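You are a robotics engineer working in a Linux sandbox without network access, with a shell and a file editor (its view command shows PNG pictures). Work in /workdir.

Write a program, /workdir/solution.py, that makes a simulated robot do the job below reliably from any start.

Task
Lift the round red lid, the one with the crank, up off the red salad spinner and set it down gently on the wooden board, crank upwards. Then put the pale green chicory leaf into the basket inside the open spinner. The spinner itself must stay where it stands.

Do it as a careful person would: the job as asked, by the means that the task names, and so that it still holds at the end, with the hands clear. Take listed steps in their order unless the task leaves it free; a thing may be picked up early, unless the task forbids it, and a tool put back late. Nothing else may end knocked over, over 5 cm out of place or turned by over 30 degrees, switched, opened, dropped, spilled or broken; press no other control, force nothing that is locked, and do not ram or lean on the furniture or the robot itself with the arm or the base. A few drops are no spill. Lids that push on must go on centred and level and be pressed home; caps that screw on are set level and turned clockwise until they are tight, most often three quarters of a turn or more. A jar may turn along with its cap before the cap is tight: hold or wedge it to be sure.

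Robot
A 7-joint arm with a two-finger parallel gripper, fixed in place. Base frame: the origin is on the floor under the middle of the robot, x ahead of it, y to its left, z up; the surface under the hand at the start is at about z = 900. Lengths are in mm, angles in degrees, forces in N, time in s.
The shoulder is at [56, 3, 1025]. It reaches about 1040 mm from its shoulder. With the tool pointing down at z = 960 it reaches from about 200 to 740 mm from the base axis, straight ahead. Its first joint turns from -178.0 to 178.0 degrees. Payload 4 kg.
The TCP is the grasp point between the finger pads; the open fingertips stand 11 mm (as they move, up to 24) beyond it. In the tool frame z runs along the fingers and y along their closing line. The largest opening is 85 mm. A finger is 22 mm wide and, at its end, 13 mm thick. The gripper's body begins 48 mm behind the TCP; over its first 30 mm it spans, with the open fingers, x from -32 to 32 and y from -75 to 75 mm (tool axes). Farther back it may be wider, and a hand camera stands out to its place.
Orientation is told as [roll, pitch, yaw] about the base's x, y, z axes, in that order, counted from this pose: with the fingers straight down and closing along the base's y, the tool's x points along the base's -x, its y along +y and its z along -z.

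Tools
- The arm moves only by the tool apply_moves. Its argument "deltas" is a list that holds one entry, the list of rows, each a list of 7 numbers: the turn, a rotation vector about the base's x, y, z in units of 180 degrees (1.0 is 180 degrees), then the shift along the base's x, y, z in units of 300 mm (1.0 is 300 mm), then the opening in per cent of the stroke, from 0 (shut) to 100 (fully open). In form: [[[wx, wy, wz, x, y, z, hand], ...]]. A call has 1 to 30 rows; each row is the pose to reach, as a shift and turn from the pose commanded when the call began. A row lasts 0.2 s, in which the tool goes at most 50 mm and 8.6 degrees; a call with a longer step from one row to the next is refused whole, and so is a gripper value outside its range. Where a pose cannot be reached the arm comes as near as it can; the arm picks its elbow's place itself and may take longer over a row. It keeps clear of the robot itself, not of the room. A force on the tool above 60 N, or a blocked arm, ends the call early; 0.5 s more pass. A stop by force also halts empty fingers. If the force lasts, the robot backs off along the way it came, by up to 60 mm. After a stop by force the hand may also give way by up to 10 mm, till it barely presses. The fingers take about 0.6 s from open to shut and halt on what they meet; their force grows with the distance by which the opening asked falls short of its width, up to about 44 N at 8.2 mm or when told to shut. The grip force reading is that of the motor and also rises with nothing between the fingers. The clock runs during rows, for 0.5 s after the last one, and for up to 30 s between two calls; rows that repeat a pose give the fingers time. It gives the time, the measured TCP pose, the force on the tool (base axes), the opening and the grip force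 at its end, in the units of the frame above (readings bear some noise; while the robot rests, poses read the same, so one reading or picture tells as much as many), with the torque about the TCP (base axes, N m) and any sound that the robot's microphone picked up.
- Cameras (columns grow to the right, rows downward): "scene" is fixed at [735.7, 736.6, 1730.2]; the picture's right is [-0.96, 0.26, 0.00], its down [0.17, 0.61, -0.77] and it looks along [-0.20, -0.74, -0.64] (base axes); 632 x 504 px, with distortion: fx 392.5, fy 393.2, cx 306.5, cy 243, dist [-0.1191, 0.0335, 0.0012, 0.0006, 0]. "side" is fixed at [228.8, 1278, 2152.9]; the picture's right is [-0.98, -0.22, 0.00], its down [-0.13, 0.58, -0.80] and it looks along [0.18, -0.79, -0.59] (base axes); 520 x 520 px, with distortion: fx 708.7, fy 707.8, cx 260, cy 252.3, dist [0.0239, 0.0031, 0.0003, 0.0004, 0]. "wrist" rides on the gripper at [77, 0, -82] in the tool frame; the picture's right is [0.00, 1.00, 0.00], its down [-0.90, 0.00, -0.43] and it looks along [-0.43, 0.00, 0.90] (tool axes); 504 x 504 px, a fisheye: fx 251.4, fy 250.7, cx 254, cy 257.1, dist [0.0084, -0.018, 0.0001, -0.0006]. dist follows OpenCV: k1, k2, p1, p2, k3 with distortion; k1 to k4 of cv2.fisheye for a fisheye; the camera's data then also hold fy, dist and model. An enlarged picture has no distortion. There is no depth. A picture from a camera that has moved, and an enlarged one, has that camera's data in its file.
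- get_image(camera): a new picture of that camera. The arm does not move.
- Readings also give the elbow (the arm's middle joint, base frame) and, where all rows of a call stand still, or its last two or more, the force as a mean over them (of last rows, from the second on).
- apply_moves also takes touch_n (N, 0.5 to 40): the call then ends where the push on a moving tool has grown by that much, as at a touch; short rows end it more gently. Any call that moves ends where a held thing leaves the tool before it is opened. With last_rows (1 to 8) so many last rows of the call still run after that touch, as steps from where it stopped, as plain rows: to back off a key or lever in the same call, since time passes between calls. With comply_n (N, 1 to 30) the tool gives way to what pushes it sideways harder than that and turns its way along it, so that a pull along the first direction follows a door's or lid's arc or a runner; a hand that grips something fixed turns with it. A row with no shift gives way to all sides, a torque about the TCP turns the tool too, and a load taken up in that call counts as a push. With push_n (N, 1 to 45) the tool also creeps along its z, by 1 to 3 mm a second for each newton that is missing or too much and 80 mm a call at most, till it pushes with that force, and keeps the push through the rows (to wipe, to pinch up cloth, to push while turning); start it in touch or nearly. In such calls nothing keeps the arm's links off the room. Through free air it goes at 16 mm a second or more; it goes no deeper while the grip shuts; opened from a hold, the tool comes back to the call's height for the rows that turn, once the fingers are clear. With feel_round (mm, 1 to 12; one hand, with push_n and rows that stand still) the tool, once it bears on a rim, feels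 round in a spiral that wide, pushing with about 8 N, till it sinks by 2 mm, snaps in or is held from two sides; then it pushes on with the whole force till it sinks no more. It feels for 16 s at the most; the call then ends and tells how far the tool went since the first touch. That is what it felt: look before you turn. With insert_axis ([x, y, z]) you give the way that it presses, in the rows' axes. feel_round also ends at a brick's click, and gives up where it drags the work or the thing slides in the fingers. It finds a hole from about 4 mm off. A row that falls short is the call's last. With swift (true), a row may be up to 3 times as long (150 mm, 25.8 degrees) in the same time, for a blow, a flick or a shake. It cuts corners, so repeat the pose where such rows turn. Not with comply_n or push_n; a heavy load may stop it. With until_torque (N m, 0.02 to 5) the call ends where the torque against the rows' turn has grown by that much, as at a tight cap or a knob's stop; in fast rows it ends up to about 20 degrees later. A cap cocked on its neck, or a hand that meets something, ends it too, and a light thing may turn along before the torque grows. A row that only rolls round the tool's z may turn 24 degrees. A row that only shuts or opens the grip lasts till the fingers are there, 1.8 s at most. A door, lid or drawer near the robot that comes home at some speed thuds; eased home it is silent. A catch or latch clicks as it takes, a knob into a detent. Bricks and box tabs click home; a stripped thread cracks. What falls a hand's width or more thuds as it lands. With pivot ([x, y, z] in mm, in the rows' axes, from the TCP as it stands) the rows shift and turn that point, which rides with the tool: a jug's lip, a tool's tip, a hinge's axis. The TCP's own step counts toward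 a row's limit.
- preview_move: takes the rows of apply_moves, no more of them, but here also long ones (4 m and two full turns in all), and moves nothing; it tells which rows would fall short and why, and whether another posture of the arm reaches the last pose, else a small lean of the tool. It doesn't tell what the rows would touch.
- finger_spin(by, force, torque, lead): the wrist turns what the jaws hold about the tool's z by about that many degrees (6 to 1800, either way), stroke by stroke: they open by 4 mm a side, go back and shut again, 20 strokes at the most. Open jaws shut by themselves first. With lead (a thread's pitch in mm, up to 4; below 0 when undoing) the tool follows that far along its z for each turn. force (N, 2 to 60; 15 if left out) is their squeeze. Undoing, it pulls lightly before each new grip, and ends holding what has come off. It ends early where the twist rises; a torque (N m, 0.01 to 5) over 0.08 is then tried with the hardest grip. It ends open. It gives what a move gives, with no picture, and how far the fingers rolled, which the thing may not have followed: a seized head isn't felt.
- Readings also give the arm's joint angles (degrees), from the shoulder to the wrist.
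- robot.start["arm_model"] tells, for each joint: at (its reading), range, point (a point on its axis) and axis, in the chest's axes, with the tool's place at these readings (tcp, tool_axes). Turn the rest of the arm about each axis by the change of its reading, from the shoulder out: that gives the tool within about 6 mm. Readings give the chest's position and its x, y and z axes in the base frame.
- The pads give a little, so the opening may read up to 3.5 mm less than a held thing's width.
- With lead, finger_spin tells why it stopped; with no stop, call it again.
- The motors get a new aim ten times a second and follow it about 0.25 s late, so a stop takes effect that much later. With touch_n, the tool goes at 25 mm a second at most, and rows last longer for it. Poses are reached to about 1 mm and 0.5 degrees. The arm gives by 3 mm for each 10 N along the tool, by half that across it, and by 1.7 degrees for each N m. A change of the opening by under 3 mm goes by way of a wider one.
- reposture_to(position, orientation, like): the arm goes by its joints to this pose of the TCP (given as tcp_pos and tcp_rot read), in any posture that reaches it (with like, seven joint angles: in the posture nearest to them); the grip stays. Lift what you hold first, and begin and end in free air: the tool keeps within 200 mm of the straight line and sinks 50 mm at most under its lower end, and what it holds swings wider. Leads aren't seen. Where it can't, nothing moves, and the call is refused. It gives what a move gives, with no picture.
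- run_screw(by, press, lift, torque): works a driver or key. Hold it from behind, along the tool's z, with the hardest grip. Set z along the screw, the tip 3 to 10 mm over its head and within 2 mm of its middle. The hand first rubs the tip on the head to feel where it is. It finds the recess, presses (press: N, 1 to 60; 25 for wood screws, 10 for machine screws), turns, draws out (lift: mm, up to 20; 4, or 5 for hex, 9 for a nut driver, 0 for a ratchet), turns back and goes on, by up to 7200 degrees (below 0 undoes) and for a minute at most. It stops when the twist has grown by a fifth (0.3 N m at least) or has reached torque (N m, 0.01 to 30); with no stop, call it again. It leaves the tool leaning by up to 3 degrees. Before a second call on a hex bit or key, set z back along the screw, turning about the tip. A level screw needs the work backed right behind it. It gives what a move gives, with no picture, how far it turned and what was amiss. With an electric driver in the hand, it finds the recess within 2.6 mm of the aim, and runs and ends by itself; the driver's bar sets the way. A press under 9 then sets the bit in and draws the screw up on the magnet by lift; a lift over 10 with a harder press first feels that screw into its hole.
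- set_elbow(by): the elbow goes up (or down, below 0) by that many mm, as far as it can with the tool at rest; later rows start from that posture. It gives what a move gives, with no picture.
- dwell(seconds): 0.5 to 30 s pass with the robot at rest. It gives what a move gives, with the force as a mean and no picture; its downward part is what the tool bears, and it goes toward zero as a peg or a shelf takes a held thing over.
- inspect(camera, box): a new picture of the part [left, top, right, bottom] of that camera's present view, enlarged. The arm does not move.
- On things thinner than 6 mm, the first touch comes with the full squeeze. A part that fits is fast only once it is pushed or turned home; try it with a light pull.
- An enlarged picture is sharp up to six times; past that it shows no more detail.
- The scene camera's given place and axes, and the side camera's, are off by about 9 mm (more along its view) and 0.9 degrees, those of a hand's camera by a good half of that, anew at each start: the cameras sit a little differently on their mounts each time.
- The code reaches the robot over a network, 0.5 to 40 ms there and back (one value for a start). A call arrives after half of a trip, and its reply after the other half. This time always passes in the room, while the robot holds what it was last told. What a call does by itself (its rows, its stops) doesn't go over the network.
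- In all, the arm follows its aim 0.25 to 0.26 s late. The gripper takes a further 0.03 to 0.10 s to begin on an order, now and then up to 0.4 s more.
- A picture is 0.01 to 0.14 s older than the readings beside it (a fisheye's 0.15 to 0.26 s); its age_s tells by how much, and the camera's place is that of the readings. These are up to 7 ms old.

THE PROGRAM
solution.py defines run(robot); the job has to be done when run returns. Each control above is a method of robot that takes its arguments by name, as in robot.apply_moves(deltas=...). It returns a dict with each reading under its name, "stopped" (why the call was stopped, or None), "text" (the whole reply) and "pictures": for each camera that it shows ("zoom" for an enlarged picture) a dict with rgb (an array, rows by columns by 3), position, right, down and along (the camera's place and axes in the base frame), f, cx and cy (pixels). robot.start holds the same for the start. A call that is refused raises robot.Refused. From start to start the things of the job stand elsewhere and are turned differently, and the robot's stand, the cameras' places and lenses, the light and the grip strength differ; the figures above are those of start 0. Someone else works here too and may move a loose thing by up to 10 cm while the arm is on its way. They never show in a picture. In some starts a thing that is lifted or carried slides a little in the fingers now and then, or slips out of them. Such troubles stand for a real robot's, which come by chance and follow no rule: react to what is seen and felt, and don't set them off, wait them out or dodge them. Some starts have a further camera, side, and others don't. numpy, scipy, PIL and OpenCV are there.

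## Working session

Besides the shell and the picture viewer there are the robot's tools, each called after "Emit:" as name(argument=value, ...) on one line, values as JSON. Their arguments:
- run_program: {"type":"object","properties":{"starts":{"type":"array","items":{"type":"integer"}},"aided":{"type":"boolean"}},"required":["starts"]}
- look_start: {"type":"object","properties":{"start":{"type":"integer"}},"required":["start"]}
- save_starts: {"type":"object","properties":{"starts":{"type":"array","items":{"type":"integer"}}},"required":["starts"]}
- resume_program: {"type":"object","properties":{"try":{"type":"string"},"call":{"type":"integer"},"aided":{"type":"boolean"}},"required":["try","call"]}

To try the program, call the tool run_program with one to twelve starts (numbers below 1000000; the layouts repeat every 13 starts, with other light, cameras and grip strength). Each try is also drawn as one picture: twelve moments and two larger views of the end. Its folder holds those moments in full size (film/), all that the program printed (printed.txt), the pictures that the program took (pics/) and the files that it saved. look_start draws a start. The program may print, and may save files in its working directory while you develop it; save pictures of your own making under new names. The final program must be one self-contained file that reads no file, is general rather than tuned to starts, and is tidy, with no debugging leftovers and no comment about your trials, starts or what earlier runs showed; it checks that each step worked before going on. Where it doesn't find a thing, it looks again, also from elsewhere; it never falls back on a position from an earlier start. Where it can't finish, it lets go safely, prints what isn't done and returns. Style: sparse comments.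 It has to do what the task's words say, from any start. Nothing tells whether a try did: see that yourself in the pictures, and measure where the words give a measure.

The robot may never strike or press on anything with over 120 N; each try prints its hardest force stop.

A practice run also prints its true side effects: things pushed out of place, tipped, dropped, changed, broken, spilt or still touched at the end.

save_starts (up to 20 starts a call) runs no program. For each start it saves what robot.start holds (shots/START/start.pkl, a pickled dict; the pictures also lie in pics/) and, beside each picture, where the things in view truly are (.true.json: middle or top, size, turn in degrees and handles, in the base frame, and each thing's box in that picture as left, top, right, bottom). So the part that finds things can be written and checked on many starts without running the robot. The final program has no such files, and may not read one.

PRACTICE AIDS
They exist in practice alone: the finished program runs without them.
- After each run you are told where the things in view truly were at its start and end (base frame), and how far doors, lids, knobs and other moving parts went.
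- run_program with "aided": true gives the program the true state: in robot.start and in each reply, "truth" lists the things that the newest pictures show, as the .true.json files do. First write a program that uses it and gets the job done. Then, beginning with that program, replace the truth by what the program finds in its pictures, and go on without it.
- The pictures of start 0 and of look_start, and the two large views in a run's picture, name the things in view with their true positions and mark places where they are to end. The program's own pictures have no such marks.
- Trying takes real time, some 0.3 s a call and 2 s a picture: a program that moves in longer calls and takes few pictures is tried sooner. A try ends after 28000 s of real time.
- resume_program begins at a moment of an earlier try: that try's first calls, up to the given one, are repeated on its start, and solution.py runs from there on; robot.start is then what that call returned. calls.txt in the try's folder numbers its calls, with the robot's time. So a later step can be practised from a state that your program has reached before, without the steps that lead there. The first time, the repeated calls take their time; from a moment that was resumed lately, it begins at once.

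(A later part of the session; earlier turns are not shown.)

View /workdir/pics/m.png

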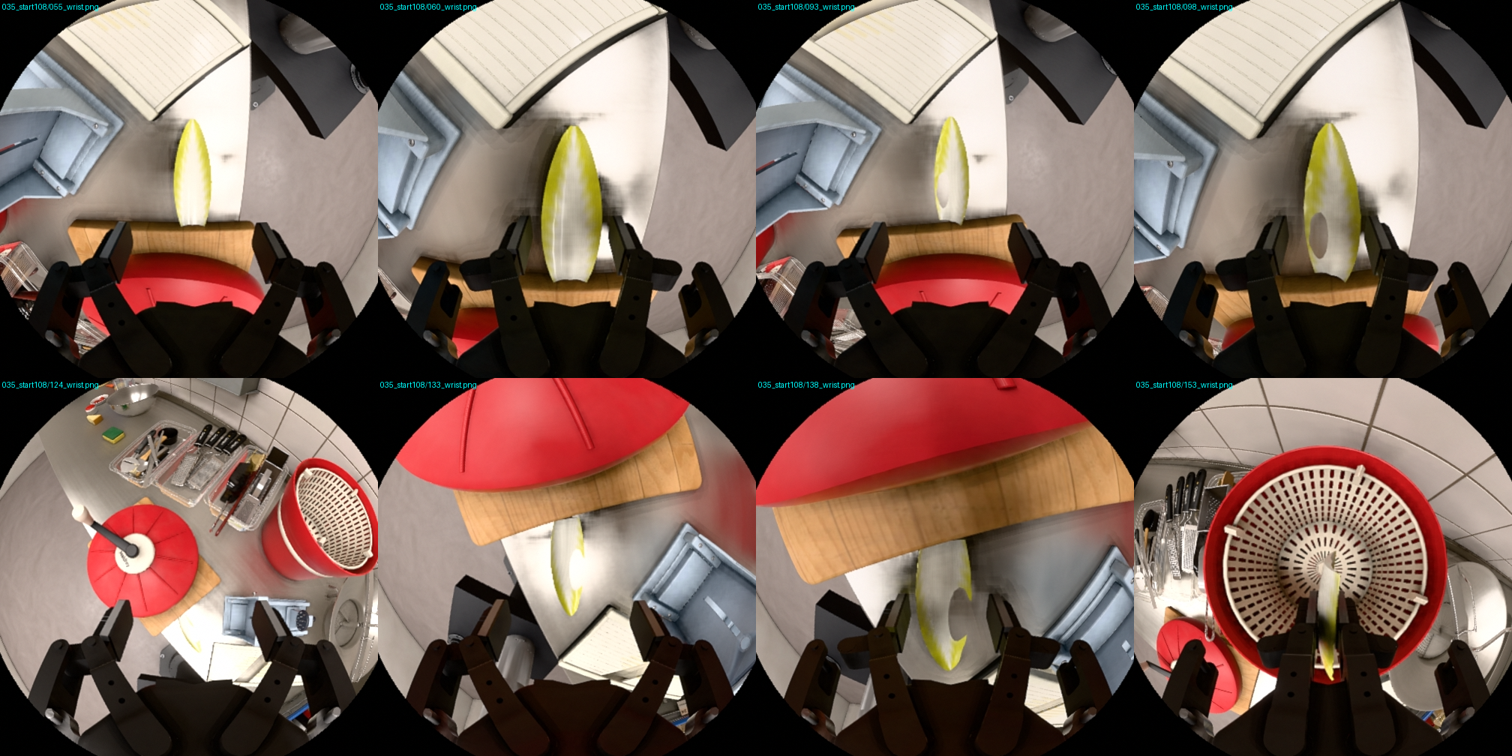

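Emit:
run_program(starts=[200,201,202,203,204,205,206,207,208,209,210,211])

```text
start 200: the program ran to its end; ended at 140 s after 71 calls; force stops 0; side effects: none; picture: runs/036_start200/film.png
truly, at the start (base frame, mm): spinner lid middle [740.0, -264.0, 1183.0], turned -141.0 degrees; board top [632.0, 201.0, 922.0], turned -135.0 degrees; chicory leaf middle [431.0, 63.0, 907.0], turned -135.0 degrees; flat slicer frame middle [343.0, -168.0, 917.0], turned -94.0 degrees; spiral slicer frame middle [499.0, -164.0, 980.0], turned -90.0 degrees; slicer crank middle [494.0, -234.0, 1004.0], turned to 0.0 degrees (shut 0.0, open 360.0); slicer carriage middle [494.0, -235.0, 951.0], slid to 0.0 (shut 0.0, open 95.0); left stacking bar middle [214.0, -319.0, 988.0], turned to -0.0 degrees (shut 0.0, open 175.0); black tamper middle [162.0, -311.0, 1055.0], turned -135.0 degrees; narrow plating ring middle [132.0, -255.0, 929.0], turned -135.0 degrees; shallow pull-out bin middle [444.0, -41.0, 748.0], slid to 0.0 (shut 0.0, open 220.0); wooden board middle [632.0, 201.0, 911.0], turned -135.0 degrees; deep pull-out bin middle [534.0, 48.0, 736.0], slid to 0.0 (shut 0.0, open 220.0); red nozzle case middle [149.0, -357.0, 943.0], turned -135.0 degrees; steel pudding mould middle [81.0, -296.0, 935.0], turned -135.0 degrees; piping nozzle middle [81.0, -296.0, 929.0], turned -135.0 degrees
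truly, at the end (base frame, mm): spinner lid middle [634.0, 220.0, 965.0], turned -101.0 degrees; board top [632.0, 201.0, 922.0], turned -135.0 degrees; chicory leaf middle [722.0, -269.0, 931.0], turned 161.0 degrees; slicer crank middle [494.0, -234.0, 1004.0], turned to 0.0 degrees (shut 0.0, open 360.0); spiral slicer frame middle [499.0, -164.0, 980.0], turned -90.0 degrees; slicer carriage middle [494.0, -235.0, 951.0], slid to 0.0 (shut 0.0, open 95.0)
truly, parts that move: slicer crank turns from 0 (shut) to 360 (open) degrees: 0 at the start, 0 to 0 on the way, 0 at the end; slicer carriage slides from 0 (shut) to 95 (open) mm: 0 at the start, 0 to 0 on the way, 0 at the end; left stacking bar turns from 0 (shut) to 175 (open) degrees: -0 at the start, -0 to -0 on the way, -0 at the end; shallow pull-out bin slides from 0 (shut) to 220 (open) mm: 0 at the start, 0 to 0 on the way, 0 at the end; deep pull-out bin slides from 0 (shut) to 220 (open) mm: 0 at the start, 0 to 0 on the way, 0 at the end; spinner crank turns from 0 (shut) to 360 (open) degrees: -0 at the start, -0 to 1.3 on the way, 1.3 at the end; mill crank turns from 0 (shut) to 360 (open) degrees: -0 at the start, -0 to -0 on the way, -0 at the end; short tweezers leg turns from 0 (shut) to 6 (open) degrees: -0 at the start, -0 to -0 on the way, -0 at the end
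Done.

start 201: the program ran to its end; ended at 141 s after 71 calls; force stops 0; side effects: none; picture: runs/036_start201/film.png
truly, at the start (base frame, mm): spinner lid middle [705.0, -299.0, 1183.0], turned -141.0 degrees; board top [597.0, 166.0, 922.0], turned -135.0 degrees; chicory leaf middle [395.0, 28.0, 907.0], turned -135.0 degrees; spiral slicer frame middle [463.0, -200.0, 980.0], turned -90.0 degrees; slicer crank middle [458.0, -269.0, 1004.0], turned to 0.0 degrees (shut 0.0, open 360.0); slicer carriage middle [458.0, -271.0, 951.0], slid to 0.0 (shut 0.0, open 95.0); flat slicer frame middle [307.0, -204.0, 917.0], turned -94.0 degrees; handled box grater middle [785.0, -117.0, 1003.0], turned 153.0 degrees; salad spinner middle [706.0, -298.0, 1031.0], turned -135.0 degrees; wooden board middle [597.0, 166.0, 911.0], turned -135.0 degrees; worn spatula middle [830.0, -105.0, 995.0], turned -28.0 degrees; spinner crank middle [799.0, -269.0, 1263.0], turned to -0.0 degrees (shut 0.0, open 360.0); black scoop middle [798.0, -56.0, 980.0], turned -24.0 degrees; shallow pull-out bin middle [409.0, -76.0, 748.0], slid to 0.0 (shut 0.0, open 220.0); deep pull-out bin middle [498.0, 12.0, 736.0], slid to 0.0 (shut 0.0, open 220.0); cream spatula middle [863.0, -115.0, 961.0], turned -26.0 degrees
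truly, at the end (base frame, mm): spinner lid middle [594.0, 183.0, 965.0], turned -103.0 degrees; board top [597.0, 166.0, 922.0], turned -135.0 degrees; chicory leaf middle [686.0, -303.0, 931.0], turned 158.0 degrees; spinner crank middle [651.0, 263.0, 1045.0], turned to -0.5 degrees (shut 0.0, open 360.0); slicer crank middle [458.0, -269.0, 1004.0], turned to 0.0 degrees (shut 0.0, open 360.0); spiral slicer frame middle [463.0, -200.0, 980.0], turned -90.0 degrees
truly, parts that move: slicer crank turns from 0 (shut) to 360 (open) degrees: 0 at the start, 0 to 0 on the way, 0 at the end; slicer carriage slides from 0 (shut) to 95 (open) mm: 0 at the start, 0 to 0 on the way, 0 at the end; spinner crank turns from 0 (shut) to 360 (open) degrees: -0 at the start, -0.9 to 0.1 on the way, -0.5 at the end; shallow pull-out bin slides from 0 (shut) to 220 (open) mm: 0 at the start, 0 to 0 on the way, 0 at the end; deep pull-out bin slides from 0 (shut) to 220 (open) mm: 0 at the start, 0 to 0 on the way, 0 at the end; mill crank turns from 0 (shut) to 360 (open) degrees: -0 at the start, -0 to -0 on the way, -0 at the end; short tweezers leg turns from 0 (shut) to 6 (open) degrees: -0 at the start, -0 to -0 on the way, -0 at the end; utensil drawer slides from 0 (shut) to 380 (open) mm: 0 at the start, 0 to 0 on the way, 0 at the end
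Done.

start 202: the program ran to its end; ended at 168 s after 88 calls; force stops 0; side effects: none; picture: runs/036_start202/film.png
truly, at the start (base frame, mm): spinner lid middle [740.0, -264.0, 1183.0], turned -141.0 degrees; board top [632.0, 201.0, 922.0], turned -135.0 degrees; chicory leaf middle [431.0, 63.0, 907.0], turned -135.0 degrees; flat slicer frame middle [343.0, -168.0, 917.0], turned -94.0 degrees; spiral slicer frame middle [499.0, -164.0, 980.0], turned -90.0 degrees; slicer crank middle [494.0, -234.0, 1004.0], turned to 0.0 degrees (shut 0.0, open 360.0); slicer carriage middle [494.0, -235.0, 951.0], slid to 0.0 (shut 0.0, open 95.0); left stacking bar middle [214.0, -319.0, 988.0], turned to -0.0 degrees (shut 0.0, open 175.0); black tamper middle [162.0, -311.0, 1055.0], turned -135.0 degrees; narrow plating ring middle [132.0, -255.0, 929.0], turned -135.0 degrees; shallow pull-out bin middle [444.0, -41.0, 748.0], slid to 0.0 (shut 0.0, open 220.0); wooden board middle [632.0, 201.0, 911.0], turned -135.0 degrees; deep pull-out bin middle [534.0, 48.0, 736.0], slid to 0.0 (shut 0.0, open 220.0); red nozzle case middle [149.0, -357.0, 943.0], turned -135.0 degrees; steel pudding mould middle [81.0, -296.0, 935.0], turned -135.0 degrees; piping nozzle middle [81.0, -296.0, 929.0], turned -135.0 degrees
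truly, at the end (base frame, mm): spinner lid middle [634.0, 222.0, 965.0], turned -94.0 degrees; board top [632.0, 201.0, 922.0], turned -135.0 degrees; chicory leaf middle [726.0, -246.0, 931.0], turned 163.0 degrees; slicer crank middle [494.0, -234.0, 1004.0], turned to 0.0 degrees (shut 0.0, open 360.0); spiral slicer frame middle [499.0, -164.0, 980.0], turned -90.0 degrees; slicer carriage middle [494.0, -235.0, 951.0], slid to 0.0 (shut 0.0, open 95.0)
truly, parts that move: slicer crank turns from 0 (shut) to 360 (open) degrees: 0 at the start, 0 to 0 on the way, 0 at the end; slicer carriage slides from 0 (shut) to 95 (open) mm: 0 at the start, 0 to 0 on the way, 0 at the end; left stacking bar turns from 0 (shut) to 175 (open) degrees: -0 at the start, -0 to -0 on the way, -0 at the end; shallow pull-out bin slides from 0 (shut) to 220 (open) mm: 0 at the start, 0 to 0 on the way, 0 at the end; deep pull-out bin slides from 0 (shut) to 220 (open) mm: 0 at the start, 0 to 0 on the way, 0 at the end; spinner crank turns from 0 (shut) to 360 (open) degrees: -0 at the start, -0.2 to 1 on the way, 1 at the end; mill crank turns from 0 (shut) to 360 (open) degrees: -0 at the start, -0 to -0 on the way, -0 at the end; short tweezers leg turns from 0 (shut) to 6 (open) degrees: -0 at the start, -0 to -0 on the way, -0 at the end
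move_lid: the thing slipped out of the fingers
Done.

start 203: the program ran to its end; ended at 165 s after 88 calls; force stops 0; side effects: none; picture: runs/036_start203/film.png
truly, at the start (base frame, mm): spinner lid middle [705.0, -299.0, 1183.0], turned -141.0 degrees; board top [597.0, 166.0, 922.0], turned -135.0 degrees; chicory leaf middle [395.0, 28.0, 907.0], turned -135.0 degrees; spiral slicer frame middle [463.0, -200.0, 980.0], turned -90.0 degrees; slicer crank middle [458.0, -269.0, 1004.0], turned to 0.0 degrees (shut 0.0, open 360.0); slicer carriage middle [458.0, -271.0, 951.0], slid to 0.0 (shut 0.0, open 95.0); flat slicer frame middle [307.0, -204.0, 917.0], turned -94.0 degrees; handled box grater middle [785.0, -117.0, 1003.0], turned 153.0 degrees; salad spinner middle [706.0, -298.0, 1031.0], turned -135.0 degrees; wooden board middle [597.0, 166.0, 911.0], turned -135.0 degrees; worn spatula middle [830.0, -105.0, 995.0], turned -28.0 degrees; spinner crank middle [799.0, -269.0, 1263.0], turned to -0.0 degrees (shut 0.0, open 360.0); black scoop middle [798.0, -56.0, 980.0], turned -24.0 degrees; shallow pull-out bin middle [409.0, -76.0, 748.0], slid to 0.0 (shut 0.0, open 220.0); deep pull-out bin middle [498.0, 12.0, 736.0], slid to 0.0 (shut 0.0, open 220.0); cream spatula middle [863.0, -115.0, 961.0], turned -26.0 degrees
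truly, at the end (base frame, mm): spinner lid middle [602.0, 184.0, 965.0], turned -103.0 degrees; board top [597.0, 166.0, 922.0], turned -135.0 degrees; chicory leaf middle [677.0, -280.0, 931.0], turned 158.0 degrees; slicer crank middle [458.0, -269.0, 1004.0], turned to 0.0 degrees (shut 0.0, open 360.0); spinner crank middle [647.0, 271.0, 1045.0], turned to 6.7 degrees (shut 0.0, open 360.0); spiral slicer frame middle [463.0, -200.0, 980.0], turned -90.0 degrees
truly, parts that move: slicer crank turns from 0 (shut) to 360 (open) degrees: 0 at the start, 0 to 0 on the way, 0 at the end; slicer carriage slides from 0 (shut) to 95 (open) mm: 0 at the start, 0 to 0 on the way, 0 at the end; spinner crank turns from 0 (shut) to 360 (open) degrees: -0 at the start, -0 to 6.7 on the way, 6.7 at the end; shallow pull-out bin slides from 0 (shut) to 220 (open) mm: 0 at the start, 0 to 0 on the way, 0 at the end; deep pull-out bin slides from 0 (shut) to 220 (open) mm: 0 at the start, 0 to 0 on the way, 0 at the end; mill crank turns from 0 (shut) to 360 (open) degrees: -0 at the start, -0 to -0 on the way, -0 at the end; short tweezers leg turns from 0 (shut) to 6 (open) degrees: -0 at the start, -0 to -0 on the way, -0 at the end; utensil drawer slides from 0 (shut) to 380 (open) mm: 0 at the start, 0 to 0 on the way, 0 at the end
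move_lid: the thing slipped out of the fingers
Done.

start 204: the program ran to its end; ended at 140 s after 71 calls; force stops 0; side effects: none; picture: runs/036_start204/film.png
truly, at the start (base frame, mm): spinner lid middle [740.0, -264.0, 1183.0], turned -141.0 degrees; board top [632.0, 201.0, 922.0], turned -135.0 degrees; chicory leaf middle [431.0, 63.0, 907.0], turned -135.0 degrees; flat slicer frame middle [343.0, -168.0, 917.0], turned -94.0 degrees; spiral slicer frame middle [499.0, -164.0, 980.0], turned -90.0 degrees; slicer crank middle [494.0, -234.0, 1004.0], turned to 0.0 degrees (shut 0.0, open 360.0); slicer carriage middle [494.0, -235.0, 951.0], slid to 0.0 (shut 0.0, open 95.0); left stacking bar middle [214.0, -319.0, 988.0], turned to -0.0 degrees (shut 0.0, open 175.0); black tamper middle [162.0, -311.0, 1055.0], turned -135.0 degrees; narrow plating ring middle [132.0, -255.0, 929.0], turned -135.0 degrees; shallow pull-out bin middle [444.0, -41.0, 748.0], slid to 0.0 (shut 0.0, open 220.0); wooden board middle [632.0, 201.0, 911.0], turned -135.0 degrees; deep pull-out bin middle [534.0, 48.0, 736.0], slid to 0.0 (shut 0.0, open 220.0); red nozzle case middle [149.0, -357.0, 943.0], turned -135.0 degrees; steel pudding mould middle [81.0, -296.0, 935.0], turned -135.0 degrees; piping nozzle middle [81.0, -296.0, 929.0], turned -135.0 degrees
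truly, at the end (base frame, mm): spinner lid middle [634.0, 218.0, 965.0], turned -100.0 degrees; board top [632.0, 201.0, 922.0], turned -135.0 degrees; chicory leaf middle [726.0, -272.0, 931.0], turned 164.0 degrees; slicer crank middle [494.0, -234.0, 1004.0], turned to 0.0 degrees (shut 0.0, open 360.0); spiral slicer frame middle [499.0, -164.0, 980.0], turned -90.0 degrees; slicer carriage middle [494.0, -235.0, 951.0], slid to 0.0 (shut 0.0, open 95.0)
truly, parts that move: slicer crank turns from 0 (shut) to 360 (open) degrees: 0 at the start, 0 to 0 on the way, 0 at the end; slicer carriage slides from 0 (shut) to 95 (open) mm: 0 at the start, 0 to 0 on the way, 0 at the end; left stacking bar turns from 0 (shut) to 175 (open) degrees: -0 at the start, -0 to -0 on the way, -0 at the end; shallow pull-out bin slides from 0 (shut) to 220 (open) mm: 0 at the start, 0 to 0 on the way, 0 at the end; deep pull-out bin slides from 0 (shut) to 220 (open) mm: 0 at the start, 0 to 0 on the way, 0 at the end; spinner crank turns from 0 (shut) to 360 (open) degrees: -0 at the start, -0.5 to 0.1 on the way, -0.4 at the end; mill crank turns from 0 (shut) to 360 (open) degrees: -0 at the start, -0 to -0 on the way, -0 at the end; short tweezers leg turns from 0 (shut) to 6 (open) degrees: -0 at the start, -0 to -0 on the way, -0 at the end
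Done.

start 205: the program ran to its end; ended at 173 s after 88 calls; force stops 0; side effects: none; picture: runs/036_start205/film.png
truly, at the start (base frame, mm): spinner lid middle [705.0, -299.0, 1183.0], turned -141.0 degrees; board top [597.0, 166.0, 922.0], turned -135.0 degrees; chicory leaf middle [395.0, 28.0, 907.0], turned -135.0 degrees; spiral slicer frame middle [463.0, -200.0, 980.0], turned -90.0 degrees; slicer crank middle [458.0, -269.0, 1004.0], turned to 0.0 degrees (shut 0.0, open 360.0); slicer carriage middle [458.0, -271.0, 951.0], slid to 0.0 (shut 0.0, open 95.0); flat slicer frame middle [307.0, -204.0, 917.0], turned -94.0 degrees; handled box grater middle [785.0, -117.0, 1003.0], turned 153.0 degrees; salad spinner middle [706.0, -298.0, 1031.0], turned -135.0 degrees; wooden board middle [597.0, 166.0, 911.0], turned -135.0 degrees; worn spatula middle [830.0, -105.0, 995.0], turned -28.0 degrees; spinner crank middle [799.0, -269.0, 1263.0], turned to -0.0 degrees (shut 0.0, open 360.0); black scoop middle [798.0, -56.0, 980.0], turned -24.0 degrees; shallow pull-out bin middle [409.0, -76.0, 748.0], slid to 0.0 (shut 0.0, open 220.0); deep pull-out bin middle [498.0, 12.0, 736.0], slid to 0.0 (shut 0.0, open 220.0); cream spatula middle [863.0, -115.0, 961.0], turned -26.0 degrees
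truly, at the end (base frame, mm): spinner lid middle [596.0, 184.0, 965.0], turned -97.0 degrees; board top [597.0, 166.0, 922.0], turned -135.0 degrees; chicory leaf middle [676.0, -299.0, 931.0], turned 158.0 degrees; slicer crank middle [458.0, -269.0, 1004.0], turned to 0.0 degrees (shut 0.0, open 360.0); spinner crank middle [639.0, 273.0, 1045.0], turned to 2.2 degrees (shut 0.0, open 360.0); spiral slicer frame middle [463.0, -200.0, 980.0], turned -90.0 degrees
truly, parts that move: slicer crank turns from 0 (shut) to 360 (open) degrees: 0 at the start, 0 to 0 on the way, 0 at the end; slicer carriage slides from 0 (shut) to 95 (open) mm: 0 at the start, 0 to 0 on the way, 0 at the end; spinner crank turns from 0 (shut) to 360 (open) degrees: -0 at the start, -0 to 2.4 on the way, 2.2 at the end; shallow pull-out bin slides from 0 (shut) to 220 (open) mm: 0 at the start, 0 to 0 on the way, 0 at the end; deep pull-out bin slides from 0 (shut) to 220 (open) mm: 0 at the start, 0 to 0 on the way, 0 at the end; mill crank turns from 0 (shut) to 360 (open) degrees: -0 at the start, -0 to -0 on the way, -0 at the end; short tweezers leg turns from 0 (shut) to 6 (open) degrees: -0 at the start, -0 to -0 on the way, -0 at the end; utensil drawer slides from 0 (shut) to 380 (open) mm: 0 at the start, 0 to 0 on the way, 0 at the end
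move_lid: the thing slipped out of the fingers
Done.

start 206: the program ran to its end; ended at 202 s after 101 calls; force stops 0; side effects: none; picture: runs/036_start206/film.png
truly, at the start (base frame, mm): spinner lid middle [740.0, -264.0, 1183.0], turned -141.0 degrees; board top [632.0, 201.0, 922.0], turned -135.0 degrees; chicory leaf middle [431.0, 63.0, 907.0], turned -135.0 degrees; flat slicer frame middle [343.0, -168.0, 917.0], turned -94.0 degrees; spiral slicer frame middle [499.0, -164.0, 980.0], turned -90.0 degrees; slicer crank middle [494.0, -234.0, 1004.0], turned to 0.0 degrees (shut 0.0, open 360.0); slicer carriage middle [494.0, -235.0, 951.0], slid to 0.0 (shut 0.0, open 95.0); left stacking bar middle [214.0, -319.0, 988.0], turned to -0.0 degrees (shut 0.0, open 175.0); black tamper middle [162.0, -311.0, 1055.0], turned -135.0 degrees; narrow plating ring middle [132.0, -255.0, 929.0], turned -135.0 degrees; shallow pull-out bin middle [444.0, -41.0, 748.0], slid to 0.0 (shut 0.0, open 220.0); wooden board middle [632.0, 201.0, 911.0], turned -135.0 degrees; deep pull-out bin middle [534.0, 48.0, 736.0], slid to 0.0 (shut 0.0, open 220.0); red nozzle case middle [149.0, -357.0, 943.0], turned -135.0 degrees; steel pudding mould middle [81.0, -296.0, 935.0], turned -135.0 degrees; piping nozzle middle [81.0, -296.0, 929.0], turned -135.0 degrees
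truly, at the end (base frame, mm): spinner lid middle [638.0, 221.0, 965.0], turned -100.0 degrees; board top [632.0, 201.0, 922.0], turned -135.0 degrees; chicory leaf middle [710.0, -245.0, 931.0], turned 163.0 degrees; slicer crank middle [494.0, -234.0, 1004.0], turned to 0.0 degrees (shut 0.0, open 360.0); spiral slicer frame middle [499.0, -164.0, 980.0], turned -90.0 degrees; slicer carriage middle [494.0, -235.0, 951.0], slid to 0.0 (shut 0.0, open 95.0)
truly, parts that move: slicer crank turns from 0 (shut) to 360 (open) degrees: 0 at the start, 0 to 0 on the way, 0 at the end; slicer carriage slides from 0 (shut) to 95 (open) mm: 0 at the start, 0 to 0 on the way, 0 at the end; left stacking bar turns from 0 (shut) to 175 (open) degrees: -0 at the start, -0 to -0 on the way, -0 at the end; shallow pull-out bin slides from 0 (shut) to 220 (open) mm: 0 at the start, 0 to 0 on the way, 0 at the end; deep pull-out bin slides from 0 (shut) to 220 (open) mm: 0 at the start, 0 to 0 on the way, 0 at the end; spinner crank turns from 0 (shut) to 360 (open) degrees: -0 at the start, -0 to 5.1 on the way, 5.1 at the end; mill crank turns from 0 (shut) to 360 (open) degrees: -0 at the start, -0 to -0 on the way, -0 at the end; utensil drawer slides from 0 (shut) to 380 (open) mm: 0 at the start, 0 to 0 on the way, 0 at the end
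move_leaf: the fingers have no good hold on the leaf
Done.

start 207: the program ran to its end; ended at 137 s after 71 calls; force stops 0; side effects: none; picture: runs/036_start207/film.png
truly, at the start (base frame, mm): spinner lid middle [740.0, -264.0, 1183.0], turned -141.0 degrees; board top [632.0, 201.0, 922.0], turned -135.0 degrees; chicory leaf middle [431.0, 63.0, 907.0], turned -135.0 degrees; flat slicer frame middle [343.0, -168.0, 917.0], turned -94.0 degrees; spiral slicer frame middle [499.0, -164.0, 980.0], turned -90.0 degrees; slicer crank middle [494.0, -234.0, 1004.0], turned to 0.0 degrees (shut 0.0, open 360.0); slicer carriage middle [494.0, -235.0, 951.0], slid to 0.0 (shut 0.0, open 95.0); left stacking bar middle [214.0, -319.0, 988.0], turned to -0.0 degrees (shut 0.0, open 175.0); black tamper middle [162.0, -311.0, 1055.0], turned -135.0 degrees; narrow plating ring middle [132.0, -255.0, 929.0], turned -135.0 degrees; shallow pull-out bin middle [444.0, -41.0, 748.0], slid to 0.0 (shut 0.0, open 220.0); wooden board middle [632.0, 201.0, 911.0], turned -135.0 degrees; deep pull-out bin middle [534.0, 48.0, 736.0], slid to 0.0 (shut 0.0, open 220.0); red nozzle case middle [149.0, -357.0, 943.0], turned -135.0 degrees; steel pudding mould middle [81.0, -296.0, 935.0], turned -135.0 degrees; piping nozzle middle [81.0, -296.0, 929.0], turned -135.0 degrees
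truly, at the end (base frame, mm): spinner lid middle [636.0, 218.0, 965.0], turned -97.0 degrees; board top [632.0, 201.0, 922.0], turned -135.0 degrees; chicory leaf middle [713.0, -262.0, 931.0], turned 157.0 degrees; slicer crank middle [494.0, -234.0, 1004.0], turned to 0.0 degrees (shut 0.0, open 360.0); spiral slicer frame middle [499.0, -164.0, 980.0], turned -90.0 degrees; slicer carriage middle [494.0, -235.0, 951.0], slid to 0.0 (shut 0.0, open 95.0)
truly, parts that move: slicer crank turns from 0 (shut) to 360 (open) degrees: 0 at the start, 0 to 0 on the way, 0 at the end; slicer carriage slides from 0 (shut) to 95 (open) mm: 0 at the start, 0 to 0 on the way, 0 at the end; left stacking bar turns from 0 (shut) to 175 (open) degrees: -0 at the start, -0 to -0 on the way, -0 at the end; shallow pull-out bin slides from 0 (shut) to 220 (open) mm: 0 at the start, 0 to 0 on the way, 0 at the end; deep pull-out bin slides from 0 (shut) to 220 (open) mm: 0 at the start, 0 to 0 on the way, 0 at the end; spinner crank turns from 0 (shut) to 360 (open) degrees: -0 at the start, -0 to 2.9 on the way, 2.6 at the end; mill crank turns from 0 (shut) to 360 (open) degrees: -0 at the start, -0 to -0 on the way, -0 at the end; utensil drawer slides from 0 (shut) to 380 (open) mm: 0 at the start, 0 to 0 on the way, 0 at the end
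Done.

start 208: the program ran to its end; ended at 143 s after 71 calls; force stops 0; side effects: none; picture: runs/036_start208/film.png
truly, at the start (base frame, mm): spinner lid middle [776.0, -299.0, 1183.0], turned -141.0 degrees; board top [668.0, 166.0, 922.0], turned -135.0 degrees; chicory leaf middle [466.0, 28.0, 907.0], turned -135.0 degrees; flat slicer frame middle [378.0, -204.0, 917.0], turned -94.0 degrees; spiral slicer frame middle [534.0, -200.0, 980.0], turned -90.0 degrees; slicer crank middle [529.0, -269.0, 1004.0], turned to 0.0 degrees (shut 0.0, open 360.0); slicer carriage middle [529.0, -271.0, 951.0], slid to 0.0 (shut 0.0, open 95.0); left stacking bar middle [249.0, -354.0, 988.0], turned to -0.0 degrees (shut 0.0, open 175.0); black tamper middle [198.0, -346.0, 1055.0], turned -135.0 degrees; narrow plating ring middle [167.0, -290.0, 929.0], turned -135.0 degrees; shallow pull-out bin middle [480.0, -76.0, 748.0], slid to 0.0 (shut 0.0, open 220.0); wooden board middle [668.0, 166.0, 911.0], turned -135.0 degrees; steel pudding mould middle [116.0, -331.0, 935.0], turned -135.0 degrees; piping nozzle middle [116.0, -331.0, 929.0], turned -135.0 degrees; deep pull-out bin middle [569.0, 12.0, 736.0], slid to 0.0 (shut 0.0, open 220.0)
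truly, at the end (base frame, mm): spinner lid middle [671.0, 185.0, 965.0], turned -105.0 degrees; chicory leaf middle [764.0, -306.0, 931.0], turned 164.0 degrees; slicer crank middle [529.0, -269.0, 1004.0], turned to 0.0 degrees (shut 0.0, open 360.0); spiral slicer frame middle [534.0, -200.0, 980.0], turned -90.0 degrees
truly, parts that move: slicer crank turns from 0 (shut) to 360 (open) degrees: 0 at the start, 0 to 0 on the way, 0 at the end; slicer carriage slides from 0 (shut) to 95 (open) mm: 0 at the start, 0 to 0 on the way, 0 at the end; left stacking bar turns from 0 (shut) to 175 (open) degrees: -0 at the start, -0 to -0 on the way, -0 at the end; shallow pull-out bin slides from 0 (shut) to 220 (open) mm: 0 at the start, 0 to 0 on the way, 0 at the end; deep pull-out bin slides from 0 (shut) to 220 (open) mm: 0 at the start, 0 to 0 on the way, 0 at the end; spinner crank turns from 0 (shut) to 360 (open) degrees: -0 at the start, -0.8 to -0 on the way, -0.7 at the end; mill crank turns from 0 (shut) to 360 (open) degrees: -0 at the start, -0 to -0 on the way, -0 at the end; utensil drawer slides from 0 (shut) to 380 (open) mm: 0 at the start, 0 to 0 on the way, 0 at the end
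Done.

start 209: the program ran to its end; ended at 176 s after 94 calls; force stops 0; side effects: none; picture: runs/036_start209/film.png
truly, at the start (base frame, mm): spinner lid middle [705.0, -299.0, 1183.0], turned -141.0 degrees; board top [597.0, 166.0, 922.0], turned -135.0 degrees; chicory leaf middle [395.0, 28.0, 907.0], turned -135.0 degrees; spiral slicer frame middle [463.0, -200.0, 980.0], turned -90.0 degrees; slicer crank middle [458.0, -269.0, 1004.0], turned to 0.0 degrees (shut 0.0, open 360.0); slicer carriage middle [458.0, -271.0, 951.0], slid to 0.0 (shut 0.0, open 95.0); flat slicer frame middle [307.0, -204.0, 917.0], turned -94.0 degrees; handled box grater middle [785.0, -117.0, 1003.0], turned 153.0 degrees; salad spinner middle [706.0, -298.0, 1031.0], turned -135.0 degrees; wooden board middle [597.0, 166.0, 911.0], turned -135.0 degrees; worn spatula middle [830.0, -105.0, 995.0], turned -28.0 degrees; spinner crank middle [799.0, -269.0, 1263.0], turned to -0.0 degrees (shut 0.0, open 360.0); black scoop middle [798.0, -56.0, 980.0], turned -24.0 degrees; shallow pull-out bin middle [409.0, -76.0, 748.0], slid to 0.0 (shut 0.0, open 220.0); deep pull-out bin middle [498.0, 12.0, 736.0], slid to 0.0 (shut 0.0, open 220.0); cream spatula middle [863.0, -115.0, 961.0], turned -26.0 degrees
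truly, at the end (base frame, mm): spinner lid middle [602.0, 182.0, 965.0], turned -104.0 degrees; board top [597.0, 166.0, 922.0], turned -135.0 degrees; chicory leaf middle [707.0, -305.0, 931.0], turned -28.0 degrees; slicer crank middle [458.0, -269.0, 1004.0], turned to 0.0 degrees (shut 0.0, open 360.0); spinner crank middle [648.0, 269.0, 1045.0], turned to 7.1 degrees (shut 0.0, open 360.0); spiral slicer frame middle [463.0, -200.0, 980.0], turned -90.0 degrees
truly, parts that move: slicer crank turns from 0 (shut) to 360 (open) degrees: 0 at the start, 0 to 0 on the way, 0 at the end; slicer carriage slides from 0 (shut) to 95 (open) mm: 0 at the start, 0 to 0 on the way, 0 at the end; spinner crank turns from 0 (shut) to 360 (open) degrees: -0 at the start, -0.1 to 7.1 on the way, 7.1 at the end; shallow pull-out bin slides from 0 (shut) to 220 (open) mm: 0 at the start, 0 to 0 on the way, 0 at the end; deep pull-out bin slides from 0 (shut) to 220 (open) mm: 0 at the start, 0 to 0 on the way, 0 at the end; mill crank turns from 0 (shut) to 360 (open) degrees: -0 at the start, -0 to -0 on the way, -0 at the end; spinner basket turns from 0 (shut) to 360 (open) degrees: 0 at the start, -0.2 to 0 on the way, -0.1 at the end; short tweezers leg turns from 0 (shut) to 6 (open) degrees: -0 at the start, -0 to -0 on the way, -0 at the end
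move_lid: the thing slipped out of the fingers
Done.

start 210: the program ran to its end; ended at 141 s after 70 calls; force stops 0; side effects: none; picture: runs/036_start210/film.png
truly, at the start (base frame, mm): spinner lid middle [740.0, -264.0, 1183.0], turned -141.0 degrees; board top [632.0, 201.0, 922.0], turned -135.0 degrees; chicory leaf middle [431.0, 63.0, 907.0], turned -135.0 degrees; flat slicer frame middle [343.0, -168.0, 917.0], turned -94.0 degrees; spiral slicer frame middle [499.0, -164.0, 980.0], turned -90.0 degrees; slicer crank middle [494.0, -234.0, 1004.0], turned to 0.0 degrees (shut 0.0, open 360.0); slicer carriage middle [494.0, -235.0, 951.0], slid to 0.0 (shut 0.0, open 95.0); left stacking bar middle [214.0, -319.0, 988.0], turned to -0.0 degrees (shut 0.0, open 175.0); black tamper middle [162.0, -311.0, 1055.0], turned -135.0 degrees; narrow plating ring middle [132.0, -255.0, 929.0], turned -135.0 degrees; shallow pull-out bin middle [444.0, -41.0, 748.0], slid to 0.0 (shut 0.0, open 220.0); wooden board middle [632.0, 201.0, 911.0], turned -135.0 degrees; deep pull-out bin middle [534.0, 48.0, 736.0], slid to 0.0 (shut 0.0, open 220.0); red nozzle case middle [149.0, -357.0, 943.0], turned -135.0 degrees; steel pudding mould middle [81.0, -296.0, 935.0], turned -135.0 degrees; piping nozzle middle [81.0, -296.0, 929.0], turned -135.0 degrees
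truly, at the end (base frame, mm): spinner lid middle [634.0, 217.0, 965.0], turned -100.0 degrees; board top [632.0, 201.0, 922.0], turned -135.0 degrees; chicory leaf middle [717.0, -268.0, 931.0], turned 165.0 degrees; slicer crank middle [494.0, -234.0, 1004.0], turned to 0.0 degrees (shut 0.0, open 360.0); spiral slicer frame middle [499.0, -164.0, 980.0], turned -90.0 degrees; slicer carriage middle [494.0, -235.0, 951.0], slid to 0.0 (shut 0.0, open 95.0)
truly, parts that move: slicer crank turns from 0 (shut) to 360 (open) degrees: 0 at the start, 0 to 0 on the way, 0 at the end; slicer carriage slides from 0 (shut) to 95 (open) mm: 0 at the start, 0 to 0 on the way, 0 at the end; left stacking bar turns from 0 (shut) to 175 (open) degrees: -0 at the start, -0 to -0 on the way, -0 at the end; shallow pull-out bin slides from 0 (shut) to 220 (open) mm: 0 at the start, 0 to 0 on the way, 0 at the end; deep pull-out bin slides from 0 (shut) to 220 (open) mm: 0 at the start, 0 to 0 on the way, 0 at the end; spinner crank turns from 0 (shut) to 360 (open) degrees: -0 at the start, -0 to 1.5 on the way, 1.5 at the end; mill crank turns from 0 (shut) to 360 (open) degrees: -0 at the start, -0 to -0 on the way, -0 at the end; short tweezers leg turns from 0 (shut) to 6 (open) degrees: -0 at the start, -0 to -0 on the way, -0 at the end
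Done.

start 211: the program ran to its end; ended at 143 s after 73 calls; force stops 0; side effects: none; picture: runs/036_start211/film.png
truly, at the start (base frame, mm): spinner lid middle [776.0, -299.0, 1183.0], turned -141.0 degrees; board top [668.0, 166.0, 922.0], turned -135.0 degrees; chicory leaf middle [466.0, 28.0, 907.0], turned -135.0 degrees; flat slicer frame middle [378.0, -204.0, 917.0], turned -94.0 degrees; spiral slicer frame middle [534.0, -200.0, 980.0], turned -90.0 degrees; slicer crank middle [529.0, -269.0, 1004.0], turned to 0.0 degrees (shut 0.0, open 360.0); slicer carriage middle [529.0, -271.0, 951.0], slid to 0.0 (shut 0.0, open 95.0); left stacking bar middle [249.0, -354.0, 988.0], turned to -0.0 degrees (shut 0.0, open 175.0); black tamper middle [198.0, -346.0, 1055.0], turned -135.0 degrees; narrow plating ring middle [167.0, -290.0, 929.0], turned -135.0 degrees; shallow pull-out bin middle [480.0, -76.0, 748.0], slid to 0.0 (shut 0.0, open 220.0); wooden board middle [668.0, 166.0, 911.0], turned -135.0 degrees; steel pudding mould middle [116.0, -331.0, 935.0], turned -135.0 degrees; piping nozzle middle [116.0, -331.0, 929.0], turned -135.0 degrees; deep pull-out bin middle [569.0, 12.0, 736.0], slid to 0.0 (shut 0.0, open 220.0)
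truly, at the end (base frame, mm): spinner lid middle [665.0, 186.0, 965.0], turned -105.0 degrees; board top [668.0, 166.0, 922.0], turned -135.0 degrees; chicory leaf middle [765.0, -308.0, 931.0], turned 164.0 degrees; slicer crank middle [529.0, -269.0, 1004.0], turned to 0.0 degrees (shut 0.0, open 360.0); spiral slicer frame middle [534.0, -200.0, 980.0], turned -90.0 degrees
truly, parts that move: slicer crank turns from 0 (shut) to 360 (open) degrees: 0 at the start, 0 to 0 on the way, 0 at the end; slicer carriage slides from 0 (shut) to 95 (open) mm: 0 at the start, 0 to 0 on the way, 0 at the end; left stacking bar turns from 0 (shut) to 175 (open) degrees: -0 at the start, -0 to -0 on the way, -0 at the end; shallow pull-out bin slides from 0 (shut) to 220 (open) mm: 0 at the start, 0 to 0 on the way, 0 at the end; deep pull-out bin slides from 0 (shut) to 220 (open) mm: 0 at the start, 0 to 0 on the way, 0 at the end; spinner crank turns from 0 (shut) to 360 (open) degrees: -0 at the start, -0.2 to 0.3 on the way, 0.1 at the end; mill crank turns from 0 (shut) to 360 (open) degrees: -0 at the start, -0 to -0 on the way, -0 at the end; short tweezers leg turns from 0 (shut) to 6 (open) degrees: -0 at the start, -0 to -0 on the way, -0 at the end
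Done.
```

```bash
cd /workdir; python3 - <<'E'
import glob
from PIL import Image,ImageDraw
W=Image.new('RGB',(1500,500))
for i,(p,b) in enumerate((('098',(170,150,370,400)),('138',(150,180,350,430)),('162',(190,190,310,340)))):
    W.paste(Image.open(f'runs/035_start108/pics/{p}_wrist.png').crop(b).resize((400,500),Image.LANCZOS),(i*400,0))
W=W.crop((0,0,1200,500));W.save('pics/z.png')
W=Image.new('RGB',(6*260,5*260))
for i,r in enumerate(sorted(glob.glob('runs/036_start*'))):
    w=Image.open(sorted(glob.glob(r+'/pics/*wrist.png'))[-1]).convert('RGB').crop((80,80,424,424)).resize((260,260))
    f=Image.open(r+'/film.png').convert('RGB').crop((100,600,500,1000)).resize((260,260))
    ImageDraw.Draw(f).text((3,3),r[9:],fill=(0,0,255))
    W.paste(f,((i%3)*520,(i//3)*260));W.paste(w,((i%3)*520+260,(i//3)*260))
import re
for i,n in enumerate((202,203,205,209)):
    ps=sorted(glob.glob(f'runs/036_start{n}/pics/*wrist.png'))
    p=[p for p in ps if int(p.split('/')[-1][:3])>25][0]
    w=Image.open(p).convert('RGB').resize((260,260));ImageDraw.Draw(w).text((3,3),p[9:],fill=(0,255,255));W.paste(w,(i*260,1040))
W.save('pics/m.png')
E
```

```text
(no output)
```

View /workdir/pics/z.png

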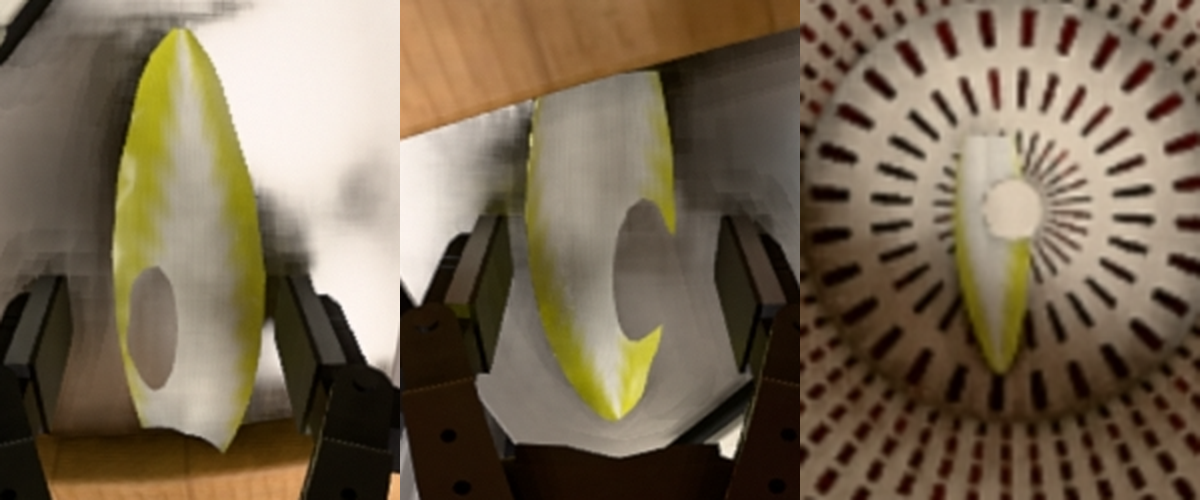

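View /workdir/pics/m.png

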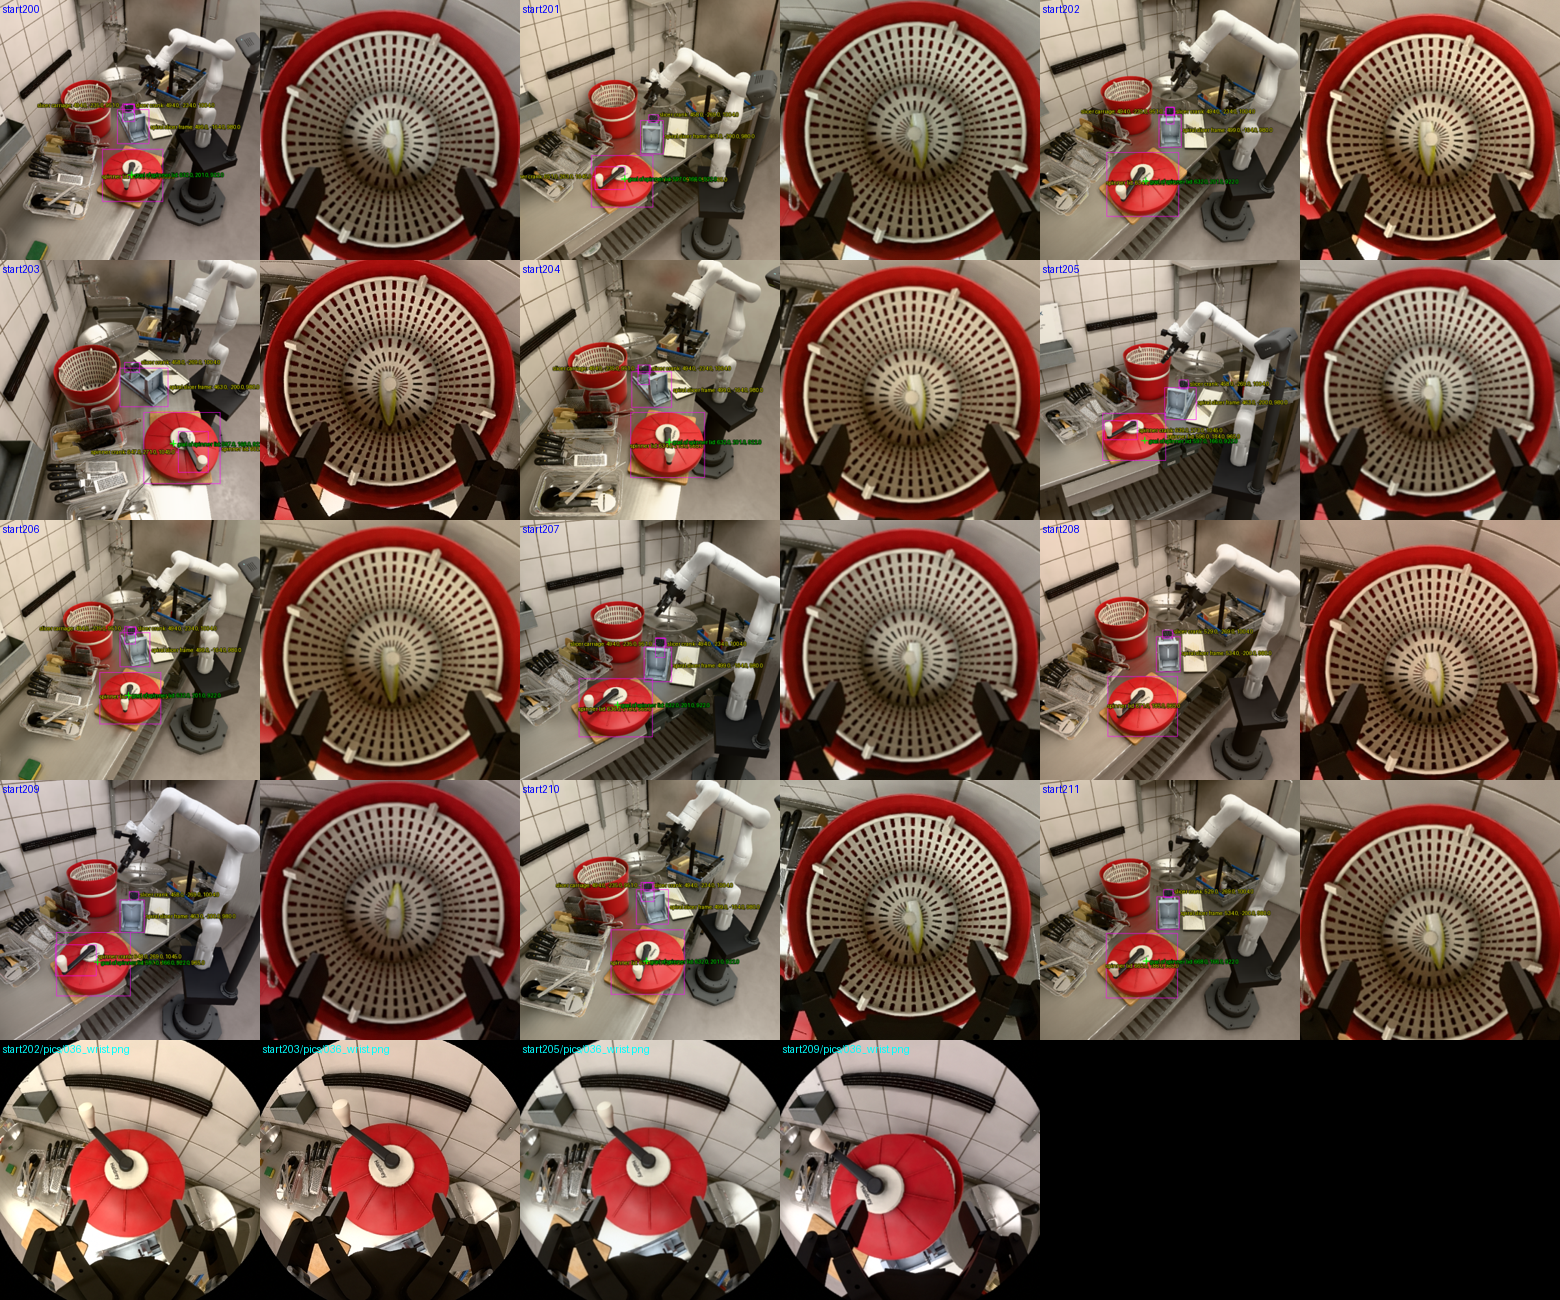

